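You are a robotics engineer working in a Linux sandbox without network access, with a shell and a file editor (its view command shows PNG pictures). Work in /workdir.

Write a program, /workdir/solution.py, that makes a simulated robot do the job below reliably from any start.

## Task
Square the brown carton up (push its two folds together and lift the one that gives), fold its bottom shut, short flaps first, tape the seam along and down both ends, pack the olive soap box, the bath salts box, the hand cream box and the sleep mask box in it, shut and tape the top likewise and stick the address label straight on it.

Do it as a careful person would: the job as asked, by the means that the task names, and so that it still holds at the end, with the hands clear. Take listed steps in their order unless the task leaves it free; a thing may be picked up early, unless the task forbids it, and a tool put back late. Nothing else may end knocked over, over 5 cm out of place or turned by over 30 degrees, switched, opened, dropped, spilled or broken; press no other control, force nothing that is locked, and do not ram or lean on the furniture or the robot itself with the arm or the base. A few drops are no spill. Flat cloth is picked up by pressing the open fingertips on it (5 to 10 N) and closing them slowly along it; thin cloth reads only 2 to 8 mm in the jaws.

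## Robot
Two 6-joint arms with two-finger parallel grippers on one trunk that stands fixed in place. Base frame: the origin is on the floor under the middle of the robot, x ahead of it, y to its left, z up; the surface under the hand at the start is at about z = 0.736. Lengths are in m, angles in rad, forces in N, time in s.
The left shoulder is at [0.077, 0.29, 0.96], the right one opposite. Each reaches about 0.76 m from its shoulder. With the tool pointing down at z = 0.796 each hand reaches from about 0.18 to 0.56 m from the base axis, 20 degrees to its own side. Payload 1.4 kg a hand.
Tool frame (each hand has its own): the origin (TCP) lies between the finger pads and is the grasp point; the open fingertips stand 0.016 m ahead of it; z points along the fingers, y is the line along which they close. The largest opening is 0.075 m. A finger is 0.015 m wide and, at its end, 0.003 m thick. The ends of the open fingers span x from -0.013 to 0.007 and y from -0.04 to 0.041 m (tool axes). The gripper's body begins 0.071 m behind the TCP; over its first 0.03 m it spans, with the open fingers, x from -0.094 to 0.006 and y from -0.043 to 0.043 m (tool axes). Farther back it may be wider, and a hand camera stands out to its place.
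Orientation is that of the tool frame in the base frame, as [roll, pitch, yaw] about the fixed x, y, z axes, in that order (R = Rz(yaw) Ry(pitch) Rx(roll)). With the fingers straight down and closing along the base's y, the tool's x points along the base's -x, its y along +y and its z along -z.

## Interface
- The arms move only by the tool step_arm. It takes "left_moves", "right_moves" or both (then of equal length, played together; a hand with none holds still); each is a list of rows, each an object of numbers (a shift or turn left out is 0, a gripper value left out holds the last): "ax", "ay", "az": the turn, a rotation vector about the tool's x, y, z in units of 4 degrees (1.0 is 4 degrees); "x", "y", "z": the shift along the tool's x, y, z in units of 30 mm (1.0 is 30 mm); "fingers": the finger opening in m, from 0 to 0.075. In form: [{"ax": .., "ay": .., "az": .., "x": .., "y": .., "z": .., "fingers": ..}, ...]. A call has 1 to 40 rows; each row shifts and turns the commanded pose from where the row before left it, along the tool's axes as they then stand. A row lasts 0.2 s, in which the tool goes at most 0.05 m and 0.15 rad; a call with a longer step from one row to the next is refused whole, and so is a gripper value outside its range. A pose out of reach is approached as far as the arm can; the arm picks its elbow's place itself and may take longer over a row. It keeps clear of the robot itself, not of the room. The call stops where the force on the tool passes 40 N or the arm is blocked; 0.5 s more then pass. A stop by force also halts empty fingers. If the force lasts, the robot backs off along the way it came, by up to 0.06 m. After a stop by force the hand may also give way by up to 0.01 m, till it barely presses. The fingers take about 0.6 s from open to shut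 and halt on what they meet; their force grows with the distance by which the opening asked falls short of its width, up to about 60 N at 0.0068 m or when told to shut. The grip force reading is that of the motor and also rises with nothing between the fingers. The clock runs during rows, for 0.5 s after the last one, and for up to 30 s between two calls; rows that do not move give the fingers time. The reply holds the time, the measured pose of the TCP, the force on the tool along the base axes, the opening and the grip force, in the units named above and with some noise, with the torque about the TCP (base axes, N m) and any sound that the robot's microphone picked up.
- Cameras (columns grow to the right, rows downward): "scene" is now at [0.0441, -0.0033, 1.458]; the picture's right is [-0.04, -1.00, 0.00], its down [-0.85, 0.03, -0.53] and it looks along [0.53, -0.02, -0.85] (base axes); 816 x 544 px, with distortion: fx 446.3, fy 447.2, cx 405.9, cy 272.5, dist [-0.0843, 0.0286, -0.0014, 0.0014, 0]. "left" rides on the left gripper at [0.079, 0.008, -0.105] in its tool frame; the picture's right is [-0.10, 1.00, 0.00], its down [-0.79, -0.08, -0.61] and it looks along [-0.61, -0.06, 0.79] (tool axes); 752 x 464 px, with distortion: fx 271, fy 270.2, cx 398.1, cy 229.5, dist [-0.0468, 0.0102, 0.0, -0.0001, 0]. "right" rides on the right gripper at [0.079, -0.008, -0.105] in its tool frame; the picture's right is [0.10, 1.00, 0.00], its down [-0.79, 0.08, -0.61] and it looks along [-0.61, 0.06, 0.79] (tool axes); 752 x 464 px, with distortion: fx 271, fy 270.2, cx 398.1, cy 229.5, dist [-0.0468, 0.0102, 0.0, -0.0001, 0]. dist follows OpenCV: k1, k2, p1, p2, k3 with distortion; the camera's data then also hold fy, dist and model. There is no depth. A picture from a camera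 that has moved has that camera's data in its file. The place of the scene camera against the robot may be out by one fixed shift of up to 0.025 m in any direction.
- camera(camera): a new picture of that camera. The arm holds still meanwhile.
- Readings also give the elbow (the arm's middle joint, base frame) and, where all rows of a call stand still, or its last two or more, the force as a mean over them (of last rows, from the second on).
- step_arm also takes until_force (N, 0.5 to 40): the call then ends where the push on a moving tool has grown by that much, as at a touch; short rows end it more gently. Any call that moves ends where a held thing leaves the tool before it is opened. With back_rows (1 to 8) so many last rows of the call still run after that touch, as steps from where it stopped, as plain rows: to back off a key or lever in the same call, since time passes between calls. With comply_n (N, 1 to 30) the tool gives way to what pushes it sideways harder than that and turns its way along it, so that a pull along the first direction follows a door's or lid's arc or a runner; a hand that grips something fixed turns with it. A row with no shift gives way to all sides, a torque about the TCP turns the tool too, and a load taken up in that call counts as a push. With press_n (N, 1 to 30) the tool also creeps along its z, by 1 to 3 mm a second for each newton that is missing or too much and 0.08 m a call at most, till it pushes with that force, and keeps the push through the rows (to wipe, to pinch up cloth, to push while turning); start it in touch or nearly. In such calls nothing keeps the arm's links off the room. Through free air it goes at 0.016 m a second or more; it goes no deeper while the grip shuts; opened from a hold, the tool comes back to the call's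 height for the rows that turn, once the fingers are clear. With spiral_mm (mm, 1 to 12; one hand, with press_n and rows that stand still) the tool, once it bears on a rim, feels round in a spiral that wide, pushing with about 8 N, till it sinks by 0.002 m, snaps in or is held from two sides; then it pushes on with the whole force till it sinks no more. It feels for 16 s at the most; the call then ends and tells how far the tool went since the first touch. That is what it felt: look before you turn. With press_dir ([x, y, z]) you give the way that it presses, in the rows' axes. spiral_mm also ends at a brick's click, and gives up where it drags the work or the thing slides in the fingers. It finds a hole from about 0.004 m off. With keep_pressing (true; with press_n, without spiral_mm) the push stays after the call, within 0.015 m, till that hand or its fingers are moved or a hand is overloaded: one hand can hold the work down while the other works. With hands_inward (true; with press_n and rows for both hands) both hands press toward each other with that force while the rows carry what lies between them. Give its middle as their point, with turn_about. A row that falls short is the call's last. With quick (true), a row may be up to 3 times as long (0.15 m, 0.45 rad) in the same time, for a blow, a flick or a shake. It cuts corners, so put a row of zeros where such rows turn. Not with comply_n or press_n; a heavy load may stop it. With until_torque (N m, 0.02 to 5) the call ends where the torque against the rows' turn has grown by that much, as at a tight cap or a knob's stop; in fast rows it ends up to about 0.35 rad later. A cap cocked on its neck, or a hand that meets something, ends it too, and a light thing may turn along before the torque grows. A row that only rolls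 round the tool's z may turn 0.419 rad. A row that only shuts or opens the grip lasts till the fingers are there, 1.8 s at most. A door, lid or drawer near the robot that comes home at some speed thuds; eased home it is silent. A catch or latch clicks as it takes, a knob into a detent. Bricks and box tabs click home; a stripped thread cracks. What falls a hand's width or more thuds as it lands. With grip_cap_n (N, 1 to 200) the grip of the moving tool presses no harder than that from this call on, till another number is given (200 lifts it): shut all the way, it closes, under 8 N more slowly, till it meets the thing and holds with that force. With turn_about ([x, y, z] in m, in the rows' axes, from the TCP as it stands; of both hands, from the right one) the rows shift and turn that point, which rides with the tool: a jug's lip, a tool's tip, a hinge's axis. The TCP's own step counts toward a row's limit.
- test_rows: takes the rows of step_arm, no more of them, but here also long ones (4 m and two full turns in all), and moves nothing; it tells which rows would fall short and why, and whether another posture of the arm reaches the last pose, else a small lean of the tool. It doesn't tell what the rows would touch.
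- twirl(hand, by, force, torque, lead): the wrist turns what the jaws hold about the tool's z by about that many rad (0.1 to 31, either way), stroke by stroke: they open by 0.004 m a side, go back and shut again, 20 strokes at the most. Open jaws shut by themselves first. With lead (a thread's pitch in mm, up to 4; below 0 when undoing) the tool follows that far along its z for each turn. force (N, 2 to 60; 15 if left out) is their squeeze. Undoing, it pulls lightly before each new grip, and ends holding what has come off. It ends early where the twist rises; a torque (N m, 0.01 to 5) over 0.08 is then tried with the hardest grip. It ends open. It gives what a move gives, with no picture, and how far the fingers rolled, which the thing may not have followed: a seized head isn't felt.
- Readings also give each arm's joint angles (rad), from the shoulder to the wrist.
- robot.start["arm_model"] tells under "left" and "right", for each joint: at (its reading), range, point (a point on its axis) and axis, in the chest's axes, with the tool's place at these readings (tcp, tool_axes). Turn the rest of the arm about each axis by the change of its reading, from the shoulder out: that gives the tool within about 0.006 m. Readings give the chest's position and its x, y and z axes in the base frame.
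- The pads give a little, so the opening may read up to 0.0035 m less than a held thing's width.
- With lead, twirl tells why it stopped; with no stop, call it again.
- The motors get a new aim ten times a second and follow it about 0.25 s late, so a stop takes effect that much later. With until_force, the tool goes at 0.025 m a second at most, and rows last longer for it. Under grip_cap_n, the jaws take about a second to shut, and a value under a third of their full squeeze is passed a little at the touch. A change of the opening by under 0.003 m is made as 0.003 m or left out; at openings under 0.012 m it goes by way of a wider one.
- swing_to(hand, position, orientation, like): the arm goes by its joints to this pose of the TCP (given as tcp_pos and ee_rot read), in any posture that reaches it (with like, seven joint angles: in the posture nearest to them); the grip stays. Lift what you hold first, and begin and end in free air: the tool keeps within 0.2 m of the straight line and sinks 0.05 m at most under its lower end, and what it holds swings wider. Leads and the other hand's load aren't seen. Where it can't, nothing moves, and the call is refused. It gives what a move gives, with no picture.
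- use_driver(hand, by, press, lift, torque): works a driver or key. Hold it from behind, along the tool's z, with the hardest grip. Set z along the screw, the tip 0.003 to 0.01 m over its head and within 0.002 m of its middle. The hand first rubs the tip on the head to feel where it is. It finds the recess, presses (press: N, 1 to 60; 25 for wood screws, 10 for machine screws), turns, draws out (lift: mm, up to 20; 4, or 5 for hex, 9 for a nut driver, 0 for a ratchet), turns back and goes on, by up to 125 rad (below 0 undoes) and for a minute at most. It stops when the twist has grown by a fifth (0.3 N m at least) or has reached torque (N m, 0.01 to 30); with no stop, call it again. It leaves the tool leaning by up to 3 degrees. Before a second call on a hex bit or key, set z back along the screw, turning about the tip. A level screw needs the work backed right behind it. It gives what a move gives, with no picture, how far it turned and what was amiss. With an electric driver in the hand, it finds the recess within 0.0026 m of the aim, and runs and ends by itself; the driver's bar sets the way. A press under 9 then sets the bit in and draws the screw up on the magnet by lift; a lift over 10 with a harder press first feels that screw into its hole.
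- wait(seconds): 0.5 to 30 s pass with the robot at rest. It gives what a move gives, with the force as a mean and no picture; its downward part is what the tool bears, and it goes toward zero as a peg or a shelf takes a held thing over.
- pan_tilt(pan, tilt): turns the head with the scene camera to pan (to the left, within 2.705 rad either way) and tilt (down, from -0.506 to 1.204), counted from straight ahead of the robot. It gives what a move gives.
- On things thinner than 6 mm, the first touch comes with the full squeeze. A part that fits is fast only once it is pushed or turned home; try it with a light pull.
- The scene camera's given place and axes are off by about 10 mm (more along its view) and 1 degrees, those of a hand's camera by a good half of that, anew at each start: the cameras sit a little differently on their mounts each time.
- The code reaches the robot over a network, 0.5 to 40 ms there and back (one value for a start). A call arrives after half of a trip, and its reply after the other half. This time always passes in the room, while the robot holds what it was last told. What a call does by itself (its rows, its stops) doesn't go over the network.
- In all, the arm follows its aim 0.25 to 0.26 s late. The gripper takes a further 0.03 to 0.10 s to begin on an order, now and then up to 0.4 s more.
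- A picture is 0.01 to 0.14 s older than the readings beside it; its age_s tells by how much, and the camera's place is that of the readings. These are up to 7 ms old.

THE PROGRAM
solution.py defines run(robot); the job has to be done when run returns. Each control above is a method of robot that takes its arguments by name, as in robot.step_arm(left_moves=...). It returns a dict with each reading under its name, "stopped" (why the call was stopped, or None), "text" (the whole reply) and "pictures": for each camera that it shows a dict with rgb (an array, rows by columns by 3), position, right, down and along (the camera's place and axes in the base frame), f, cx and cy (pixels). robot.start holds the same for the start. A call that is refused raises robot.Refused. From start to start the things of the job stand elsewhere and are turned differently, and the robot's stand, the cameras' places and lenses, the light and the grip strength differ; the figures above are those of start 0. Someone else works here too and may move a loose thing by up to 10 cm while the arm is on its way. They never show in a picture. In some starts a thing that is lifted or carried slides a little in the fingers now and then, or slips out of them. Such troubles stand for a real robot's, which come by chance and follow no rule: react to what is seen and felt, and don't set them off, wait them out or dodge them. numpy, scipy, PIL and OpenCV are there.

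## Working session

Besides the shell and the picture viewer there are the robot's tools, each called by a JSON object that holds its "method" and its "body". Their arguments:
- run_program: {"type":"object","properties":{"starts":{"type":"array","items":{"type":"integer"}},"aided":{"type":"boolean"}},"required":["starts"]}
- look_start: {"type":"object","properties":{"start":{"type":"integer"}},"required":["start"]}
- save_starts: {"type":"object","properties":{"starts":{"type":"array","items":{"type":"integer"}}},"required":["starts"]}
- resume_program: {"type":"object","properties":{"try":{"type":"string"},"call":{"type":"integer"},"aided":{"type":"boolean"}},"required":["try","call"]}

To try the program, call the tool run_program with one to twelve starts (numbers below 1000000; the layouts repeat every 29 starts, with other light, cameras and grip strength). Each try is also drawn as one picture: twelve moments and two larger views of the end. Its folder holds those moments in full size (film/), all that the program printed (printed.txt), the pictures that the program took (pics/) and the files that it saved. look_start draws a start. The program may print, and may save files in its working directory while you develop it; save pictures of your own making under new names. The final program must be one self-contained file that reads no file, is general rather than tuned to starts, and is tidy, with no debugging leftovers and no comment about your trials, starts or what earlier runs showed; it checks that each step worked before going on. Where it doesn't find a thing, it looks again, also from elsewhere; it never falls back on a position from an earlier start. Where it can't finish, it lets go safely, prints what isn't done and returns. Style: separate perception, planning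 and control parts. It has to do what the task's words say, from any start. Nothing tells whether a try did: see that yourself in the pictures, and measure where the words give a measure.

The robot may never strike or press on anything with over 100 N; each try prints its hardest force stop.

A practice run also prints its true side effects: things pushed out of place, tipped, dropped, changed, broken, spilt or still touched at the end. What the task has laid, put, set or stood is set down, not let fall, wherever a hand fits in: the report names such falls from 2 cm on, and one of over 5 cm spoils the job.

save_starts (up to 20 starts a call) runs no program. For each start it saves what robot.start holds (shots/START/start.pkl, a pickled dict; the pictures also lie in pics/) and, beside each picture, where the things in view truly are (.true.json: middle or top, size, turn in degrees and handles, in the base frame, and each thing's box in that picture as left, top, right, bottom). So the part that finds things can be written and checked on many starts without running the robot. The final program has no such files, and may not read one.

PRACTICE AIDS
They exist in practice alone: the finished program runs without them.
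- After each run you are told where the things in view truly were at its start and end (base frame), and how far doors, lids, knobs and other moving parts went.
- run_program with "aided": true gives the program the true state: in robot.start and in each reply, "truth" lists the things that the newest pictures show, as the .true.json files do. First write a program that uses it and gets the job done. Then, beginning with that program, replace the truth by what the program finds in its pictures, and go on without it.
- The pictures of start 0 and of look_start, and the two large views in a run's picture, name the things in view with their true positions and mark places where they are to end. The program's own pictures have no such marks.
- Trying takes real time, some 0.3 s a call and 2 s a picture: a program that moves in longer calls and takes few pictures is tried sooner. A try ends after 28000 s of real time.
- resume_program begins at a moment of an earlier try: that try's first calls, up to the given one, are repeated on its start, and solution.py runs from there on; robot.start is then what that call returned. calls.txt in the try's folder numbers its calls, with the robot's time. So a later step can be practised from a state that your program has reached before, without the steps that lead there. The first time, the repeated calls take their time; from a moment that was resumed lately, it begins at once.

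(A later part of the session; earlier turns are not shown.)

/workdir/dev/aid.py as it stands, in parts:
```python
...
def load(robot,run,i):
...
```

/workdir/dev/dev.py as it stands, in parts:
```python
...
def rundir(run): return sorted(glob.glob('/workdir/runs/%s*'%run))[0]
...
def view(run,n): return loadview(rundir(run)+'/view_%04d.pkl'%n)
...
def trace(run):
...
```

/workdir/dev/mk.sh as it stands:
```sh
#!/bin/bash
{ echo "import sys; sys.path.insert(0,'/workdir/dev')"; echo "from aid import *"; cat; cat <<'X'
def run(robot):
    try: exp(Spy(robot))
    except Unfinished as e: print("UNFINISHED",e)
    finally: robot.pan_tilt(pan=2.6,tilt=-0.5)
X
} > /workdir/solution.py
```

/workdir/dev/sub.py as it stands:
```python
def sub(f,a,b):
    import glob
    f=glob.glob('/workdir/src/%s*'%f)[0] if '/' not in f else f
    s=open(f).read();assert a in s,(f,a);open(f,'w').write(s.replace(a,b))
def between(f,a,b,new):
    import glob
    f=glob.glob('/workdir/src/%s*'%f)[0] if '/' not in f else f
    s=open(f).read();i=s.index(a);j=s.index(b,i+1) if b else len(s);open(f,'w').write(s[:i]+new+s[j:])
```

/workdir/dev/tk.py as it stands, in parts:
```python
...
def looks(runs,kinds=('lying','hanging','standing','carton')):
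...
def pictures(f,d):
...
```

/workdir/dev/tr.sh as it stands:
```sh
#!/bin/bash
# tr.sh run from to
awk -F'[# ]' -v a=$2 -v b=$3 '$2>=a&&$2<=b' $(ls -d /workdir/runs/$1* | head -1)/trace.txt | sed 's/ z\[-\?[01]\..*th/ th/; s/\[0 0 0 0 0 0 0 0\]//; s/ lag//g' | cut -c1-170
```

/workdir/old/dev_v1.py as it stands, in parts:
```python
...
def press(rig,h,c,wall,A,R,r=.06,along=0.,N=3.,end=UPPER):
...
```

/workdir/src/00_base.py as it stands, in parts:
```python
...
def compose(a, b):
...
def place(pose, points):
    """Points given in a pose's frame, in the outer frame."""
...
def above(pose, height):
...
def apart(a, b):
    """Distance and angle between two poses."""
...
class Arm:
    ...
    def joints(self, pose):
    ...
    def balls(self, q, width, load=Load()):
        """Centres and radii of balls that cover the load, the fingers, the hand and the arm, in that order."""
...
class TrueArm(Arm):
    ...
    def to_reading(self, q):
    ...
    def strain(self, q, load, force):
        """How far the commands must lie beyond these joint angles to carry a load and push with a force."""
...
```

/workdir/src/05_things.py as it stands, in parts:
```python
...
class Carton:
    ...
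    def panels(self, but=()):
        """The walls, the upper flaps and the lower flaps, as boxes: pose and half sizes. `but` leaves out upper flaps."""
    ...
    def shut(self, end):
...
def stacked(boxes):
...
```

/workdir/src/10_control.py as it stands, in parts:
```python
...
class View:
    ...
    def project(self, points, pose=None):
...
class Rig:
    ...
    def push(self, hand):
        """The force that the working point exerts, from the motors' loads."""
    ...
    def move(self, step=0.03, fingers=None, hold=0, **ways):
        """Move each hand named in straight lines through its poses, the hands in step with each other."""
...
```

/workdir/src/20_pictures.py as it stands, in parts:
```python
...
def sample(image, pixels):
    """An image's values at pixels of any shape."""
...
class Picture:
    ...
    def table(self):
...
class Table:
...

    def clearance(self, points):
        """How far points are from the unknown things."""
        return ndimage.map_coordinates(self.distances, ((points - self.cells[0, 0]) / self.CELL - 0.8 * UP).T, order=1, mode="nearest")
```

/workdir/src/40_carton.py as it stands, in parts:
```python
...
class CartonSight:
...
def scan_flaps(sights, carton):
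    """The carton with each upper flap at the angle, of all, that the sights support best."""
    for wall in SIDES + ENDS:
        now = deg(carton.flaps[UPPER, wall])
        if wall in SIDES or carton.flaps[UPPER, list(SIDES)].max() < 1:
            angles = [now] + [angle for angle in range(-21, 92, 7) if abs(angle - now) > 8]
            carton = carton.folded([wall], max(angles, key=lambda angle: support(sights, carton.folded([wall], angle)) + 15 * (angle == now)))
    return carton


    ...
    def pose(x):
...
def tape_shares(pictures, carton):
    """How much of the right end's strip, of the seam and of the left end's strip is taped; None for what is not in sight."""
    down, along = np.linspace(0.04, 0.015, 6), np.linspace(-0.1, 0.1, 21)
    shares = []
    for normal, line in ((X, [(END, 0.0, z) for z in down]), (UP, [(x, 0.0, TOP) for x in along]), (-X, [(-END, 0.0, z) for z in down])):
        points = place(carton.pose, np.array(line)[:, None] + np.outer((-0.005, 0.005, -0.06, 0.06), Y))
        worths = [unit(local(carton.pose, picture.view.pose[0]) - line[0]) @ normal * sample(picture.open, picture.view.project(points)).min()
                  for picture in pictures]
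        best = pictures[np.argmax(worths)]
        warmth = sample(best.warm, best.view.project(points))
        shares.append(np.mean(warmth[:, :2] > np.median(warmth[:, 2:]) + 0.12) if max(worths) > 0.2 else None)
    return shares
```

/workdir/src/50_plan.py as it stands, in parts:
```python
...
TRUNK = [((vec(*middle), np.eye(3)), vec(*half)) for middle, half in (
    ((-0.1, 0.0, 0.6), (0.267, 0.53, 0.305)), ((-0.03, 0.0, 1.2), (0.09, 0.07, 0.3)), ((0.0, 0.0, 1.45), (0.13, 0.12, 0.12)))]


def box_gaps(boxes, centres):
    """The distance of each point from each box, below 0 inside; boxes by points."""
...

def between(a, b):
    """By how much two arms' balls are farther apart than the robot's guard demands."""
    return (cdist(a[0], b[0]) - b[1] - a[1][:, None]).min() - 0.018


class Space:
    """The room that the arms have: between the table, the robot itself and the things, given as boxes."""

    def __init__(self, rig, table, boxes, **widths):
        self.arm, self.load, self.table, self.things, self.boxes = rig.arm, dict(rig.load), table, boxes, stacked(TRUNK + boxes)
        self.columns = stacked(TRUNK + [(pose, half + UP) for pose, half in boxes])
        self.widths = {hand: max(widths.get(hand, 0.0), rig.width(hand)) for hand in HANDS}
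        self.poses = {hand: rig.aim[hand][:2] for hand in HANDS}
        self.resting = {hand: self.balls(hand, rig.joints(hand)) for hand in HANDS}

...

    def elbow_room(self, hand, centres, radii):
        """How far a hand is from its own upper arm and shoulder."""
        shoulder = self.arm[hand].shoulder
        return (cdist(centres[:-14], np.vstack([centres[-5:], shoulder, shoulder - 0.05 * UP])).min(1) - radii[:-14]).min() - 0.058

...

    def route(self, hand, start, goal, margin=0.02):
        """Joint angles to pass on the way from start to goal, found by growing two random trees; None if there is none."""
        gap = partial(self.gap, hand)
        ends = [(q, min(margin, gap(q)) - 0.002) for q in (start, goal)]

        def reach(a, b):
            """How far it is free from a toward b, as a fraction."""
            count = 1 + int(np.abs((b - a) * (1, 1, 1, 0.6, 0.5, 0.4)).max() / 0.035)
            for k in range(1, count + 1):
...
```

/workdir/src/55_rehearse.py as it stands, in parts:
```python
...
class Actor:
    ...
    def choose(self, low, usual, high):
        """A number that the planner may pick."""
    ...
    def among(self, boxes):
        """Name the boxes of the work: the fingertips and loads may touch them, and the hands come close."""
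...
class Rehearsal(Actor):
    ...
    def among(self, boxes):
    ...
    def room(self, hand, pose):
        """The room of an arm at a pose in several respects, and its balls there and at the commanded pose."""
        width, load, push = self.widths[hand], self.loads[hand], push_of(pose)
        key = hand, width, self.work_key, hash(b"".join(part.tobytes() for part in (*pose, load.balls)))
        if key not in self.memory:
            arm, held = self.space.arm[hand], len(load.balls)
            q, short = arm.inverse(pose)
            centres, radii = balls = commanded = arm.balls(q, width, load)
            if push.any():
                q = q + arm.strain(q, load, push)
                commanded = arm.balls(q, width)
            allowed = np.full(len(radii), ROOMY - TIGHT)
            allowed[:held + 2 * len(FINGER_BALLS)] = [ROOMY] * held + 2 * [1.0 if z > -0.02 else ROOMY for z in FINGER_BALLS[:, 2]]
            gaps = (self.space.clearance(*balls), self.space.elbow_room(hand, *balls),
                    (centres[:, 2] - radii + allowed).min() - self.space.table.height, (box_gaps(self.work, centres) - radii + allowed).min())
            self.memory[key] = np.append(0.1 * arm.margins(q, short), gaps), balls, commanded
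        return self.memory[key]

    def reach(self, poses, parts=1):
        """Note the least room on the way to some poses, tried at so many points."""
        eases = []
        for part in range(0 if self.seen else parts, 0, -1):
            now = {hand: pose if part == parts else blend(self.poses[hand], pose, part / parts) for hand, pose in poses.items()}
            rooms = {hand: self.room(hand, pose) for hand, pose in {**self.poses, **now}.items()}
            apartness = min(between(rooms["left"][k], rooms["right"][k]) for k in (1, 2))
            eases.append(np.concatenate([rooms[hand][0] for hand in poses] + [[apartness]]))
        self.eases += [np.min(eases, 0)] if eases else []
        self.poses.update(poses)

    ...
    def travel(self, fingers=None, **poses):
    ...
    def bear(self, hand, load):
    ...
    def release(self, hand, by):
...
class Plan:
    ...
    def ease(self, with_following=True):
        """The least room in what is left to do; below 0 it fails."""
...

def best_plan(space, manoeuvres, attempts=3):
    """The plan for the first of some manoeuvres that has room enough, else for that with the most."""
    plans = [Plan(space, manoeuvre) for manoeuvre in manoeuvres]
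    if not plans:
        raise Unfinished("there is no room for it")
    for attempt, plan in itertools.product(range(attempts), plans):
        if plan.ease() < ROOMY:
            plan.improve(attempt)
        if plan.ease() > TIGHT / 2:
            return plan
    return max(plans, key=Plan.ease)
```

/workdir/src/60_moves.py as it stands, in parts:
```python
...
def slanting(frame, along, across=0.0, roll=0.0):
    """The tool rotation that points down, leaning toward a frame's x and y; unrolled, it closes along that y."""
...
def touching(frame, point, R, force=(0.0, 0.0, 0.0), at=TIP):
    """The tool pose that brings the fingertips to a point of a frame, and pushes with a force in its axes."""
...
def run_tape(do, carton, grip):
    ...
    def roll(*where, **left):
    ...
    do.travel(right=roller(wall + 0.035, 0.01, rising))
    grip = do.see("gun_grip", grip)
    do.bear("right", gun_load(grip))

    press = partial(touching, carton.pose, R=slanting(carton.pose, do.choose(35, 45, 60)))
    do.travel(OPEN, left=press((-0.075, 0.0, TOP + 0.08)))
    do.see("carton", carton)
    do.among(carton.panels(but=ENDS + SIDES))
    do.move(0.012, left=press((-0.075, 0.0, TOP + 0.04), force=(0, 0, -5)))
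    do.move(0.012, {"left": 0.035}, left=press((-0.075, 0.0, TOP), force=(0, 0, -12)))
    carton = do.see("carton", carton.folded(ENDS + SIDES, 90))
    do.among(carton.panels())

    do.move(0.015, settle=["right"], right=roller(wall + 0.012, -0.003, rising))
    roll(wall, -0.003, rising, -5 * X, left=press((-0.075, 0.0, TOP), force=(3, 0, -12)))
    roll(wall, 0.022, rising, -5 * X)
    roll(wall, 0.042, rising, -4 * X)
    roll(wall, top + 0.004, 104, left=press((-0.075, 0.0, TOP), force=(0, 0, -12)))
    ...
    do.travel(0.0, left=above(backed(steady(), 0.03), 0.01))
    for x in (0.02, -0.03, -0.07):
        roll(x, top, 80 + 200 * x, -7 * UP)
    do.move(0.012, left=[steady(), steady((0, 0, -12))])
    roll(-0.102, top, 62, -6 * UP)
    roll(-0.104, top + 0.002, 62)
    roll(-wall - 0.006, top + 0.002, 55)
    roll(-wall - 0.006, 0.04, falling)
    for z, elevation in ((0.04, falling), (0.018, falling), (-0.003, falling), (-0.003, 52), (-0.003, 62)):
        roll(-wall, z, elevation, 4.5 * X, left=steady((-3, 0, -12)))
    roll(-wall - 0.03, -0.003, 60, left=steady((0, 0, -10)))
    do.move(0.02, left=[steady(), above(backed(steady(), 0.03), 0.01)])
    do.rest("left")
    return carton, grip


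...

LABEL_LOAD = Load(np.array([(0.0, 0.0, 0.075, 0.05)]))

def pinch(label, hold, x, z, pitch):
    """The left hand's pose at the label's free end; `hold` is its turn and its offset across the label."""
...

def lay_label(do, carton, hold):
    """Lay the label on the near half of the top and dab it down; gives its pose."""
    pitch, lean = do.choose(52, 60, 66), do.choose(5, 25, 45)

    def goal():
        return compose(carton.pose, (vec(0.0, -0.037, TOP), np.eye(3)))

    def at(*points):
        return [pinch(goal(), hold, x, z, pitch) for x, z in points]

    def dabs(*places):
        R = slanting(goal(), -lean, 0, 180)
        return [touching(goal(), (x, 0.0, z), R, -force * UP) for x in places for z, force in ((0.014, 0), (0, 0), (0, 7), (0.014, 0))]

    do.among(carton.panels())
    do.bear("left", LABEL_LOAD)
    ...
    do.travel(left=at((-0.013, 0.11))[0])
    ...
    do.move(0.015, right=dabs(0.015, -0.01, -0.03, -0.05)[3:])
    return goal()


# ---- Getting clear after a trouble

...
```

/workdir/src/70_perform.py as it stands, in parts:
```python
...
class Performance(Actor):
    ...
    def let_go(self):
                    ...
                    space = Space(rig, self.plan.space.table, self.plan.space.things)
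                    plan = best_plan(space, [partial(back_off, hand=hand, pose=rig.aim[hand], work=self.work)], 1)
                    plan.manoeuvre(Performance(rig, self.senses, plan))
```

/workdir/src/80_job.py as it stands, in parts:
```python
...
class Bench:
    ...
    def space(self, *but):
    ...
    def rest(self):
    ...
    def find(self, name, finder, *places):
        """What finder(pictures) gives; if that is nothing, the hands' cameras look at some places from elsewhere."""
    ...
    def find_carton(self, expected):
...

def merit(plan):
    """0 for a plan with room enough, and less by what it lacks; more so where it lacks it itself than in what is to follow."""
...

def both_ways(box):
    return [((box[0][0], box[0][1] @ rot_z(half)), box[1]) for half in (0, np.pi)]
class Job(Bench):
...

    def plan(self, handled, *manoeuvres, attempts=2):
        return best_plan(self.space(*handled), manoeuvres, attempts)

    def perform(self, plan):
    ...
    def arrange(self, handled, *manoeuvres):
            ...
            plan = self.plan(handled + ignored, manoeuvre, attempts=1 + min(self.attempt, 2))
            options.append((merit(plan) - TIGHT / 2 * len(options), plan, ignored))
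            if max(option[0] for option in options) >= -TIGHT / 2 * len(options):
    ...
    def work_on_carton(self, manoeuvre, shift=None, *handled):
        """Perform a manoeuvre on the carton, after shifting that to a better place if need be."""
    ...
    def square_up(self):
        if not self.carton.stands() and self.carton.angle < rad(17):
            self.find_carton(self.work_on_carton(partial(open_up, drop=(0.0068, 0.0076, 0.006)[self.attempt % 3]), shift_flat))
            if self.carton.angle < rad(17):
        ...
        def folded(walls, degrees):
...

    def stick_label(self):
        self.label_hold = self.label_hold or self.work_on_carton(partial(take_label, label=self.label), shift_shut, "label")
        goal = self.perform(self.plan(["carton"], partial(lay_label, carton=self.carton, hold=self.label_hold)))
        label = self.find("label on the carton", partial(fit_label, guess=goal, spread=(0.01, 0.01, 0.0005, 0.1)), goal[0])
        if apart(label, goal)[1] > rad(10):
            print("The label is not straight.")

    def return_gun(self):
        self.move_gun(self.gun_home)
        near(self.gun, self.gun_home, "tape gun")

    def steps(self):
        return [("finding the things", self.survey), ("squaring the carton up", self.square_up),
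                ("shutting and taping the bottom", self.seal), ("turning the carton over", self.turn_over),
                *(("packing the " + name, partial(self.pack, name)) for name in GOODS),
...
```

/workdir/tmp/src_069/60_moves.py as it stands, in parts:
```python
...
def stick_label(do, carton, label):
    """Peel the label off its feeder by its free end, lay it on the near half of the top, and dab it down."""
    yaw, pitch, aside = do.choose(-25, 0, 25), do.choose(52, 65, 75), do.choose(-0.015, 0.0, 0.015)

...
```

```bash
cd /workdir; python3 dev/v.py 071_start14 -k 207-209 -c 3 -z 1.3 --crop 300,130,620,400 --hcrop 0,0,752,464 --hz 0.75;dev/tr.sh 071_start14 168 198 | sed 's/ th.*//'| cut -c1-150
```

```text
#169 carton d[0 0 2] r[0 0 0]
#170 run_tape:399 r[-2 0 -3] P[0 0 0] w21.8 C[415 -178 872] y-53
#171 run_tape:399 r[0 1 3] P[0 0 0] w21.8 C[415 -178 872] y-53
#172 run_tape:399 r[0 0 -1] P[0 0 0] w21.8 C[415 -178 872] y-53
#173 run_tape:400 l[-2 0 5] P[3 -4 -14] w34.4 r[-3 0 -1] P[-2 5 -1] w21.8 C[415 -178 872] y-53
#174 run_tape:401 r[-2 1 -1] P[-2 4 -1] w21.8 C[415 -178 872] y-53
#175 run_tape:402 r[-1 2 -2] P[-2 3 1] w21.8 C[415 -178 872] y-53
#176 run_tape:403 l[-3 1 4] P[1 -2 -14] w34.4 r[3 -1 2] P[0 0 0] w21.8 C[415 -178 872] y-53
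#177 run_tape:404 r[1 1 3] P[0 0 0] w21.8 C[415 -178 872] y-53
#178 run_tape:405 r[2 1 4] P[0 0 -7] w21.8 C[415 -178 872] y-53
#179 run_tape:406 r[6 -6 5] P[-1 0 -7] w21.8 C[415 -178 872] y-53
#180 run_tape:408 l[-1 2 -6] P[-1 1 1] w35.2 C[413 -176 872] y-53
#181 run_tape:411 l[2 0 0] P[0 -1 -1] w0.0 C[413 -175 872] y-53
#182 run_tape:411 l[-1 1 -8] P[0 0 1] w0.0 C[413 -175 872] y-53
#183 run_tape:411 l[-1 -1 7] P[0 0 0] w0.0 C[413 -175 872] y-53
#184 run_tape:413 r[1 1 5] P[-1 0 -6] w21.8 C[413 -175 872] y-53
#185 run_tape:413 r[-1 0 6] P[2 2 -9] w21.8 C[413 -176 872] y-53
#186 run_tape:413 r[0 -1 5] P[3 2 -10] w21.8 C[413 -176 872] y-53
#187 run_tape:414 l[-2 1 2] P[0 0 -11] w0.0 C[413 -176 872] y-53
#188 run_tape:415 r[0 0 5] P[4 2 -9] w21.8 C[413 -176 872] y-53
#189 run_tape:416 r[1 -1 4] P[1 1 -2] w21.8 C[413 -176 872] y-53
#190 run_tape:417 r[-4 3 -6] P[2 1 -1] w21.8 C[413 -176 872] y-53
#191 run_tape:418 r[0 2 0] P[1 0 -1] w21.8 C[413 -176 872] y-53
#192 run_tape:420 l[-3 0 2] P[-1 2 -11] w0.0 r[-1 2 0] P[4 -3 -1] w21.8 C[413 -176 872] y-53
#193 run_tape:420 l[-3 1 2] P[-1 2 -11] w0.0 r[-1 3 0] P[5 -4 -1] w21.8 C[413 -176 872] y-53
#194 run_tape:420 l[-3 1 2] P[-1 2 -11] w0.0 r[-1 4 0] P[5 -4 -1] w21.8 C[413 -176 872] y-53
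#195 run_tape:420 l[-3 0 2] P[-1 2 -11] w0.0 r[-2 3 2] P[4 -3 -1] w21.8 C[413 -176 872] y-53
#196 run_tape:420 l[-4 1 2] P[-1 2 -11] w0.0 r[6 5 11] P[4 -3 -3] w21.8 C[419 -179 872] y-51
#197 run_tape:421 l[0 -1 2] P[0 1 -9] w0.0 r[-5 -4 -11] P[2 1 -1] w21.8 C[419 -179 872] y-51
#198 run_tape:422 l[1 1 4] P[0 0 0] w0.0 C[419 -179 872] y-52
```

View /workdir/tmp/m0.png

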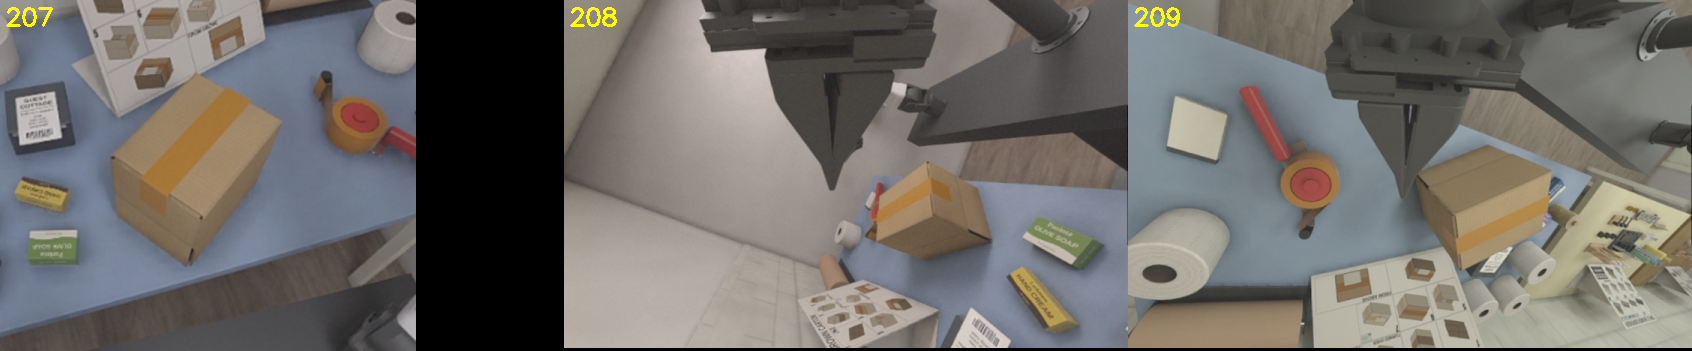

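```bash
cd /workdir && cat > tmp/t3.py <<'E'
import sys;sys.path.insert(0,'/workdir/dev')
from tk import *
ims=[]
for a in sys.argv[1:]:
    r,n=a.split(':');f,d=[x for x in looks([r]) if n+'.pkl' in x[0]][0];P=pictures(f,d);c=d['got']
    for p,s in ((P[2],1),(P[1],-1)):
        y,z=np.meshgrid(np.arange(-.09,.09,.0007),np.arange(.07,-.06,-.0007));g=np.dstack([0*y+s*END,y*s,z]);px=p.view.project(place(c.pose,g))
        im=np.hstack([sample(bgr(p.view,.6),px),cv2.cvtColor(np.uint8(np.clip((sample(p.warm,px)-.4)*300,0,255)),cv2.COLOR_GRAY2BGR)]);im[[25,68,100],::6]=(0,0,255);ims.append(im)
out(np.vstack([np.hstack(ims[i:i+2]) for i in range(0,len(ims),2)]))
E
python3 tmp/t3.py 071_start14:209
```

```text
(no output)
```

View /workdir/tmp/m0.png

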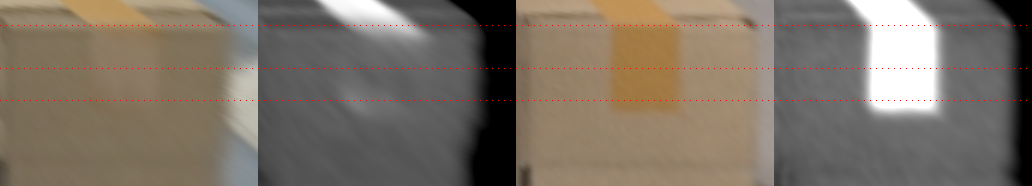

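```bash
cd /workdir && cat > tmp/t4.py <<'E'
import sys;sys.path.insert(0,'/workdir/dev')
from tk import *
for a in sys.argv[1:]:
    r,n=a.split(':');f,d=[x for x in looks([r]) if n+'.pkl' in x[0]][0];P=pictures(f,d);c=d['got'];p=P[2]
    y,z=np.meshgrid(np.arange(-.06,.061,.01),np.linspace(.04,.015,6));px=p.view.project(place(c.pose,np.dstack([0*y+END,y,z])))
    for im in (p.light,p.warm,p.green): print(np.round(sample(im,px).mean(0)*100).astype(int),np.round(sample(im,px).std(0).mean()*100,1))
E
python3 tmp/t4.py 071_start14:209
```

```text
[-54 -54 -53 -51 -42 -40 -40 -40 -46 -53 -53 -53 -49] 1.0
[72 72 72 74 73 74 75 75 76 75 72 72 65] 1.4
[6 6 6 5 2 2 2 3 4 6 6 6 5] 0.5
```

```bash
cd /workdir && cat > tmp/e.py <<'E'
import sys;sys.path.insert(0,'/workdir/dev')
from sub import *
sub('40','abs(angle - now) > 8','abs(angle - now) > 14')
sub('40','(-0.005, 0.005, -0.06, 0.06)','(-0.008, 0.008, -0.055, 0.055)')
between('40','        warmth = sample','    return shares','''        colours = sample(np.dstack([best.light / 0.075, best.warm / 0.12, best.green / 0.035]), best.view.project(points))
        unlike = norm(colours[:, :2] - colours[:, 2:].mean(1, keepdims=True), axis=2)
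        shares.append(np.mean(unlike > 1) if max(worths) > 0.2 else None)
''')
sub('60','''    do.move(0.012, left=press((-0.075, 0.0, TOP + 0.04), force=(0, 0, -5)))
''','''    shut = carton.shut(UPPER)
    do.move(0.012, left=press((-0.075, 0.0, TOP + (0.0 if shut else 0.04)), force=(0, 0, 0 if shut else -5)))
''')
sub('60','(-0.003, 52), (-0.003, 62))','(-0.003, 52), (-0.003, 58))')
sub('60','roll(-wall - 0.03, -0.003, 60,','roll(-wall - 0.03, -0.003, 56,')
sub('80','(0.0068, 0.0076, 0.006)','(0.007, 0.008, 0.006)')
between('60','def lay_label','# ---- Getting clear','''def dabs(label, lean, *places):
    """The right hand's poses as it dabs the label down at some places along it."""
    R = slanting(label, -lean, 0, 180)
    return [touching(label, (x, 0.0, z), R, -force * UP) for x in places for z, force in ((0.014, 0), (0, 0), (0, 7), (0.014, 0))]


def lay_label(do, carton, hold):
    """Lay the label on the near half of the top and dab its far end down; gives its pose."""
    pitch, lean = do.choose(52, 60, 66), do.choose(5, 25, 45)

    def goal():
        return compose(carton.pose, (vec(0.0, -0.037, TOP), np.eye(3)))

    def at(*points):
        return [pinch(goal(), hold, x, z, pitch) for x, z in points]

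    do.among(carton.panels())
    do.bear("left", LABEL_LOAD)
    do.travel(0.045, right=above(dabs(goal(), lean, 0.12)[0], 0.035))
    do.travel(left=at((-0.013, 0.11))[0])
    carton = do.see("carton", carton)
    do.bear("left", Load())
    do.move(0.01, left=at((-0.013, 0.062), (-0.029, 0.04), (-0.038, 0.012)))
    do.move(0.015, right=dabs(goal(), lean, 0.04, 0.015)[:-1])
    do.release("left", 0.014)
    do.move(0.01, left=at((-0.075, 0.018), (-0.13, 0.06)))
    do.move(0.015, right=above(dabs(goal(), lean, 0.015)[0], 0.03))
    return goal()


def smooth_label(do, carton, label):
    way = dabs(label, do.choose(5, 25, 45), 0.045, 0.022, 0.0, -0.022, -0.045)
    do.among(carton.panels())
    do.travel(0.045, right=above(way[0], 0.02))
    do.see("carton", carton)
    do.move(0.015, right=way + [above(way[-1], 0.02)])


''')
between('80','    def stick_label','    def return_gun','''    def stick_label(self):
        if not self.label_hold:
            self.label_hold = self.work_on_carton(partial(take_label, label=self.label), shift_shut, "label")
        if self.rig.load["left"].source:
            self.work_on_carton(partial(lay_label, hold=self.label_hold))
        self.find_carton(self.carton)
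        goal = compose(self.carton.pose, LABEL_SPOT)
        label = self.find("label on the carton", partial(fit_label, guess=goal, spread=(0.015, 0.015, 0.0005, 0.1)), goal[0])
        self.work_on_carton(partial(smooth_label, label=label))
        self.rest()
        if apart(label, goal)[1] > rad(8):
            print("The label is not straight.")

''')
sub('60','compose(carton.pose, (vec(0.0, -0.037, TOP), np.eye(3)))','compose(carton.pose, LABEL_SPOT)')
sub('60','LABEL_LOAD = Load','LABEL_SPOT = vec(0.0, -0.037, TOP), np.eye(3)\nLABEL_LOAD = Load')
sub('60','''down; gives its pose."""
    pitch''','''down."""
    pitch''')
sub('60','    return goal()\n','')
E
python3 tmp/e.py; dev/mk.sh <<'E'
def exp(robot):
    J=load(robot,'071_start14','c233');J.find_carton(J.carton.folded(range(4),90));sol.tape_shares(J.senses.pictures(),J.carton);steps(J,3,10,2)
E
```

```text
(no output)
```

{"method": "resume_program", "body": {"try": "071_start14", "call": 233, "aided": true}}

```text
start 14: the program ran to its end; ended at 396 s after 41 calls; force stops 0; side effects: none; picture: runs/072_start14/film.png
truly, at the start (base frame, m): brown carton middle [0.415, -0.135, 0.743], turned -92.0 degrees; olive soap box middle [0.365, 0.076, 0.757], turned 79.0 degrees; brown carton inside top [0.371, -0.133, 0.824], turned -92.0 degrees; bath salts box middle [0.437, 0.221, 0.763], turned 77.0 degrees; hand cream box middle [0.474, 0.082, 0.757], turned 60.0 degrees; sleep mask box middle [0.337, 0.208, 0.755], turned 159.0 degrees; address label middle [0.608, 0.067, 0.816], turned -90.0 degrees; brown carton left bottom flap middle [0.329, -0.101, 0.749], turned to 0.0 degrees (shut 90.0, open 0.0); brown carton front bottom flap middle [0.324, -0.131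, 0.743], turned to 0.0 degrees (shut 90.0, open 0.0); brown carton left wall middle [0.416, -0.104, 0.749], turned to 2.0 degrees (shut 90.0, open 0.0); brown carton back bottom flap middle [0.318, -0.291, 0.752], turned to 0.0 degrees (shut 90.0, open 0.0); brown carton back wall middle [0.409, -0.294, 0.752], turned to 178.0 degrees (shut 90.0, open 0.0); brown carton left top flap middle [0.504, -0.108, 0.749], turned to 0.0 degrees (shut 90.0, open 0.0); twine spool middle [0.407, 0.32, 0.786], turned -87.0 degrees; brown carton front top flap middle [0.507, -0.138, 0.743], turned to 0.0 degrees (shut 90.0, open 0.0); brown carton back top flap middle [0.5, -0.298, 0.752], turned to 0.0 degrees (shut 90.0, open 0.0)
truly, at the end (base frame, m): brown carton middle [0.354, -0.23, 0.872], turned -51.0 degrees; brown carton inside top [0.418, -0.179, 0.917], turned -51.0 degrees; bath salts box middle [0.437, 0.221, 0.763], turned 77.0 degrees; sleep mask box middle [0.337, 0.208, 0.755], turned 159.0 degrees; address label middle [0.608, 0.067, 0.816], turned -90.0 degrees; brown carton left wall middle [0.349, -0.092, 0.872], turned to 89.8 degrees (shut 90.0, open 0.0); brown carton left top flap middle [0.349, -0.091, 0.785], turned to -0.6 degrees (shut 90.0, open 0.0); brown carton back bottom flap middle [0.451, -0.154, 0.923], turned to 90.3 degrees (shut 90.0, open 0.0); brown carton front bottom flap middle [0.386, -0.205, 0.923], turned to 90.3 degrees (shut 90.0, open 0.0); brown carton back wall middle [0.483, -0.128, 0.872], turned to 90.2 degrees (shut 90.0, open 0.0); brown carton back top flap middle [0.482, -0.128, 0.781], turned to 0.5 degrees (shut 90.0, open 0.0); brown carton front top flap middle [0.355, -0.23, 0.781], turned to 0.8 degrees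 (shut 90.0, open 0.0); brown carton right bottom flap middle [0.463, -0.235, 0.919], turned to 90.0 degrees (shut 90.0, open 0.0); brown carton right wall middle [0.488, -0.266, 0.872], turned to 89.8 degrees (shut 90.0, open 0.0); brown carton right top flap middle [0.488, -0.266, 0.785], turned to 0.7 degrees (shut 90.0, open 0.0); red tape gun middle [0.467, -0.576, 0.77], turned 37.0 degrees
truly, parts that move: brown carton left bottom flap turns from 90 (shut) to 0 (open) degrees: 0 at the start, -42.2 to 126.5 on the way, 90 at the end; brown carton front bottom flap turns from 90 (shut) to 0 (open) degrees: 0 at the start, -0.2 to 90.3 on the way, 90.3 at the end; brown carton left wall turns from 90 (shut) to 0 (open) degrees: 2 at the start, 2 to 135 on the way, 89.8 at the end; brown carton back bottom flap turns from 90 (shut) to 0 (open) degrees: 0 at the start, -1.4 to 90.3 on the way, 90.3 at the end; brown carton back wall turns from 90 (shut) to 0 (open) degrees: 178 at the start, 45 to 178 on the way, 90.2 at the end; brown carton left top flap turns from 90 (shut) to 0 (open) degrees: 0 at the start, -0.6 to 0 on the way, -0.6 at the end; brown carton front top flap turns from 90 (shut) to 0 (open) degrees: 0 at the start, -0.6 to 1.7 on the way, 0.8 at the end; brown carton back top flap turns from 90 (shut) to 0 (open) degrees: 0 at the start, -1.1 to 2.4 on the way, 0.5 at the end
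tape shares [1.0, 1.0, 1.0]
> #239 lay_down (0.40 -0.13 -93) -1 carry:438 l.things
  #240 left hand out of reach, approached as far as the arm can: row 21 (row 21: the arm would meet the robot's body; short by 0.008 m and 0.07 rad)
Trouble with turning the carton over: an arm was stopped: out of reach.
> #266 lay_down (0.40 -0.13 -93) -1 carry:438 l.things
  #267 left hand out of reach, approached as far as the arm can: row 22 (row 22: the arm would meet the robot's body; short by 0.008 m and 0.07 rad)
Trouble with turning the carton over: an arm was stopped: out of reach.
== step end at call 273 t 393 cpu 11
```

```bash
cd /workdir && cat > dev/gd.py <<'E'
"gd.py run call: what is nearest to the trunk or the other arm where the guard stopped"
from aid import *
run=sys.argv[1];J=pickle.load(open(sorted(glob.glob(rundir(run)+'/job_c*.pkl'))[0],'rb'))[0]
for d in trace(run):
    if 'out of reach' in d['text']:
        B={}
        for h in HANDS:
            q=J.rig.arm[h].to_reading(J.rig.arm[h].joints(d['pose'][h]));c,r=B[h]=NOMINAL[h].balls(q,d['w'][h]);g=box_gaps(stacked(TRUNK),c)-r;i,k=np.unravel_index(g.argmin(),g.shape)
            c2,r2=J.rig.arm[h].balls(J.rig.arm[h].joints(d['pose'][h]),d['w'][h])
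            print(d['n'],d['where'],h,'trunk',i,'ball',k,'of',len(r),c[k].round(3),'gap %.1f (true arm %.1f)'%(g.min()*1000,(box_gaps(stacked(TRUNK),c2)-r2).min()*1000),'aim off',np.round(apart(d['pose'][h],d['aim'][h]),3))
        g=cdist(B['left'][0],B['right'][0])-B['right'][1]-B['left'][1][:,None];print('  arms %.1f'%(g.min()*1000-18),np.unravel_index(g.argmin(),g.shape))
E
python3 dev/gd.py 072
```

```text
240 carry:438 left trunk 0 ball 36 of 54 [ 0.181 -0.013  0.805] gap -5.8 (true arm 3.4) aim off [0.017 0.118]
240 carry:438 right trunk 0 ball 53 of 54 [ 0.072 -0.328  1.012] gap 64.7 (true arm 62.9) aim off [0.002 0.013]
  arms 237.8 (np.int64(40), np.int64(53))
267 carry:438 left trunk 0 ball 36 of 54 [ 0.181 -0.016  0.806] gap -5.7 (true arm 3.9) aim off [0.015 0.114]
267 carry:438 right trunk 0 ball 53 of 54 [ 0.072 -0.328  1.012] gap 64.7 (true arm 62.9) aim off [0.001 0.011]
  arms 235.5 (np.int64(40), np.int64(53))
```

```bash
cd /workdir && cat > tmp/e.py <<'E'
import sys;sys.path.insert(0,'/workdir/dev')
from sub import *
sub('50','''    ((-0.1, 0.0, 0.6), (0.267, 0.53, 0.305)), ((-0.03, 0.0, 1.2), (0.09, 0.07, 0.3)), ((0.0, 0.0, 1.45), (0.13, 0.12, 0.12)))]
''','''    ((-0.1, 0.0, 0.6), (0.249, 0.512, 0.287)), ((-0.03, 0.0, 1.2), (0.072, 0.052, 0.3)), ((0.0, 0.0, 1.45), (0.112, 0.102, 0.102)))]
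GUARD = 0.018       # the robot keeps its commanded poses this far from its trunk and from each other
''')
between('50','def between','class Space','''def between(a, b):
    """The distance between two sets of balls."""
    return (cdist(a[0], b[0]) - b[1] - a[1][:, None]).min()


''')
between('50','        self.resting = {','    def clearance','''        self.trunk, self.resting = stacked(TRUNK), {hand: self.posture(hand, rig.joints(hand)) for hand in HANDS}

    def posture(self, hand, q, width=None, load=None, push=np.zeros(3)):
        """An arm's balls, where they truly are and where the robot is told to have them."""
        arm, width, load = self.arm[hand], self.widths[hand] if width is None else width, load or self.load[hand]
        told = arm.to_reading(q) + (arm.strain(q, load, push) if push.any() else 0)
        return arm.balls(q, width, load), NOMINAL[hand].balls(told, width)

''')
between('50','    def elbow_room','    def route','''    def guard_room(self, hand, centres, radii):
        """How much farther than the robot demands an arm is from the trunk, and its hand from its own upper arm."""
        shoulder = NOMINAL[hand].shoulder
        own = (cdist(centres[:-14], np.vstack([centres[-5:], shoulder, shoulder - 0.05 * UP])).min(1) - radii[:-14]).min() - 0.04
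        return min(own, (box_gaps(self.trunk, centres) - radii).min()) - GUARD

    def gap(self, hand, q):
        """The least distance of an arm to anything."""
        (centres, radii), told = posture = self.posture(hand, q)
        return min(self.clearance(centres, radii), self.guard_room(hand, *told), (centres[:, 2] - radii).min() - self.table.height,
                   arms_apart(posture, self.resting[OTHER[hand]]))

''')
sub('50','''def between(a, b):
    """The distance between two sets of balls."""
    return (cdist(a[0], b[0]) - b[1] - a[1][:, None]).min()
''','''def arms_apart(*postures):
    """By how much the two arms are farther apart than they must be."""
    return min((cdist(a[0], b[0]) - b[1] - a[1][:, None]).min() - least for a, b, least in zip(*postures, (0.008, GUARD)))
''')
between('55','            centres, radii = balls = commanded','            allowed = np.full','''            (centres, radii), told = posture = self.space.posture(hand, q, width, load, push)
            q = q + arm.strain(q, load, push) if push.any() else q
''')
sub('55','self.space.clearance(*balls), self.space.elbow_room(hand, *balls),','self.space.clearance(centres, radii), self.space.guard_room(hand, *told),')
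sub('55','gaps), balls, commanded','gaps), posture')
sub('55','and its balls there and at the commanded pose.','and its posture there.')
sub('55','''            apartness = min(between(rooms["left"][k], rooms["right"][k]) for k in (1, 2))
''','')
sub('55','[[apartness]]','[[arms_apart(rooms["left"][1], rooms["right"][1])]]')
between('80','def merit','def both_ways','''def merit(plan, wanted):
    """0 for a plan with the room wanted, and less by what it lacks; what is to follow may have a little less."""
    return min(plan.ease(with_following=False) - wanted, 0) + min(plan.ease() - wanted + TIGHT, 0)


''')
sub('80','merit(plan) - TIGHT / 2 * len(options)','merit(plan, self.wanted_room()) - TIGHT / 2 * len(options)')
sub('80','''    def plan(self, handled, *manoeuvres, attempts=2):
        return best_plan(self.space(*handled), manoeuvres, attempts)
''','''    def wanted_room(self):
        return TIGHT * (0.6 + self.attempt % 2)

    def plan(self, handled, *manoeuvres, attempts=2):
        return best_plan(self.space(*handled), manoeuvres, attempts, self.wanted_room())
''')
sub('55','def best_plan(space, manoeuvres, attempts=3):','def best_plan(space, manoeuvres, attempts=1, wanted=TIGHT):')
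sub('55','if plan.ease() > TIGHT / 2:','if plan.ease() > wanted:')
sub('70','work=self.work)], 1)','work=self.work)])')
E
python3 tmp/e.py; python3 dev/dry.py "[14]" 3 3 -v
```

```text
14 ok sim 374 cpu 15 
    lay_down(0.41 -0.16 -92) 1 carry:438 l.self, 4 carry:440 l.self [1s]
    set_upright(0.43 -0.14 -90) 4 put_box:537 r.work [13s]
```

{"method": "resume_program", "body": {"try": "071_start14", "call": 233, "aided": true}}

```text
start 14: the program ran to its end; ended at 557 s after 121 calls; force stops 0; side effects: none; picture: runs/073_start14/film.png
truly, at the start (base frame, m): brown carton middle [0.415, -0.135, 0.743], turned -92.0 degrees; olive soap box middle [0.365, 0.076, 0.757], turned 79.0 degrees; brown carton inside top [0.371, -0.133, 0.824], turned -92.0 degrees; bath salts box middle [0.437, 0.221, 0.763], turned 77.0 degrees; hand cream box middle [0.474, 0.082, 0.757], turned 60.0 degrees; sleep mask box middle [0.337, 0.208, 0.755], turned 159.0 degrees; address label middle [0.608, 0.067, 0.816], turned -90.0 degrees; brown carton left bottom flap middle [0.329, -0.101, 0.749], turned to 0.0 degrees (shut 90.0, open 0.0); brown carton front bottom flap middle [0.324, -0.131, 0.743], turned to 0.0 degrees (shut 90.0, open 0.0); brown carton left wall middle [0.416, -0.104, 0.749], turned to 2.0 degrees (shut 90.0, open 0.0); brown carton back bottom flap middle [0.318, -0.291, 0.752], turned to 0.0 degrees (shut 90.0, open 0.0); brown carton back wall middle [0.409, -0.294, 0.752], turned to 178.0 degrees (shut 90.0, open 0.0); brown carton left top flap middle [0.504, -0.108, 0.749], turned to 0.0 degrees (shut 90.0, open 0.0); twine spool middle [0.407, 0.32, 0.786], turned -87.0 degrees; brown carton front top flap middle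 [0.507, -0.138, 0.743], turned to 0.0 degrees (shut 90.0, open 0.0); brown carton back top flap middle [0.5, -0.298, 0.752], turned to 0.0 degrees (shut 90.0, open 0.0)
truly, at the end (base frame, m): brown carton middle [0.506, -0.13, 0.793], turned -90.0 degrees; olive soap box middle [0.361, 0.074, 0.757], turned 77.0 degrees; bath salts box middle [0.437, 0.221, 0.763], turned 77.0 degrees; hand cream box middle [0.474, 0.082, 0.757], turned 60.0 degrees; sleep mask box middle [0.337, 0.208, 0.755], turned 159.0 degrees; address label middle [0.608, 0.067, 0.816], turned -90.0 degrees; brown carton left wall middle [0.424, -0.018, 0.793], turned to 89.8 degrees (shut 90.0, open 0.0); brown carton left top flap middle [0.424, -0.018, 0.881], turned to -0.6 degrees (shut 90.0, open 0.0); brown carton back wall middle [0.342, -0.13, 0.793], turned to 90.2 degrees (shut 90.0, open 0.0); brown carton back top flap middle [0.343, -0.13, 0.885], turned to 1.3 degrees (shut 90.0, open 0.0); twine spool middle [0.407, 0.32, 0.786], turned -87.0 degrees; brown carton front top flap middle [0.506, -0.13, 0.885], turned to -0.7 degrees (shut 90.0, open 0.0); label feeder middle [0.634, 0.067, 0.778], turned -90.0 degrees; brown carton right bottom flap middle [0.424, -0.201, 0.747], turned to 89.9 degrees (shut 90.0, open 0.0); brown carton right wall middle [0.424, -0.242, 0.793], turned to 89.8 degrees (shut 90.0, open 0.0); brown carton right top flap middle [0.424, -0.242, 0.881], turned to 0.7 degrees (shut 90.0, open 0.0)
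truly, parts that move: brown carton left bottom flap turns from 90 (shut) to 0 (open) degrees: 0 at the start, 0 to 90 on the way, 89.9 at the end; brown carton front bottom flap turns from 90 (shut) to 0 (open) degrees: 0 at the start, 0 to 90.3 on the way, 90.2 at the end; brown carton left wall turns from 90 (shut) to 0 (open) degrees: 2 at the start, 2 to 89.8 on the way, 89.8 at the end; brown carton back bottom flap turns from 90 (shut) to 0 (open) degrees: 0 at the start, 0 to 90.3 on the way, 90.2 at the end; brown carton back wall turns from 90 (shut) to 0 (open) degrees: 178 at the start, 90.2 to 178 on the way, 90.2 at the end; brown carton left top flap turns from 90 (shut) to 0 (open) degrees: 0 at the start, -0.6 to 0 on the way, -0.6 at the end; brown carton front top flap turns from 90 (shut) to 0 (open) degrees: 0 at the start, -0.7 to 0.8 on the way, -0.7 at the end; brown carton back top flap turns from 90 (shut) to 0 (open) degrees: 0 at the start, 0 to 1.6 on the way, 1.3 at the end
tape shares [1.0, 1.0, 1.0]
> #239 shift_shut (0.42 -0.16 -80) 
> #261 lay_down (0.42 -0.15 -90) 
> #281 set_upright (0.42 -0.13 -90) 
#301 find carton d[-3 1 -1] r[0 1 -1] th90 up[3 1 1 12] lo[88 90 89 90] ERR d[0 -1 -2] r[0 0 0] th-0 up[2 0 2 13] lo[0 1 0 0] ag0.89
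== step 4 at call 301 t 481 cpu 24
> #301 move_box (0.33 0.05 -5) 
  #311 stopped in row 3 (left hand): the held thing left the tool; the commanded pose is now the measured one
Trouble with packing the olive soap box: an arm was stopped: stopped in row 3 (left hand): the held thing left the tool; the commanded pose is now the measured one.
#320 find carton d[-1 -1 0] r[0 0 0] th91 up[2 0 1 12] lo[88 90 89 90] ERR d[-2 -1 -2] r[0 1 0] th0 up[1 0 2 13] lo[0 1 0 0] ag0.84
> #332 move_box (0.33 0.05 -5) 
  #343 stopped in row 3 (right hand): the held thing left the tool; the commanded pose is now the measured one
Trouble with packing the olive soap box: an arm was stopped: stopped in row 3 (right hand): the held thing left the tool; the commanded pose is now the measured one.
== step end at call 353 t 554 cpu 40
```

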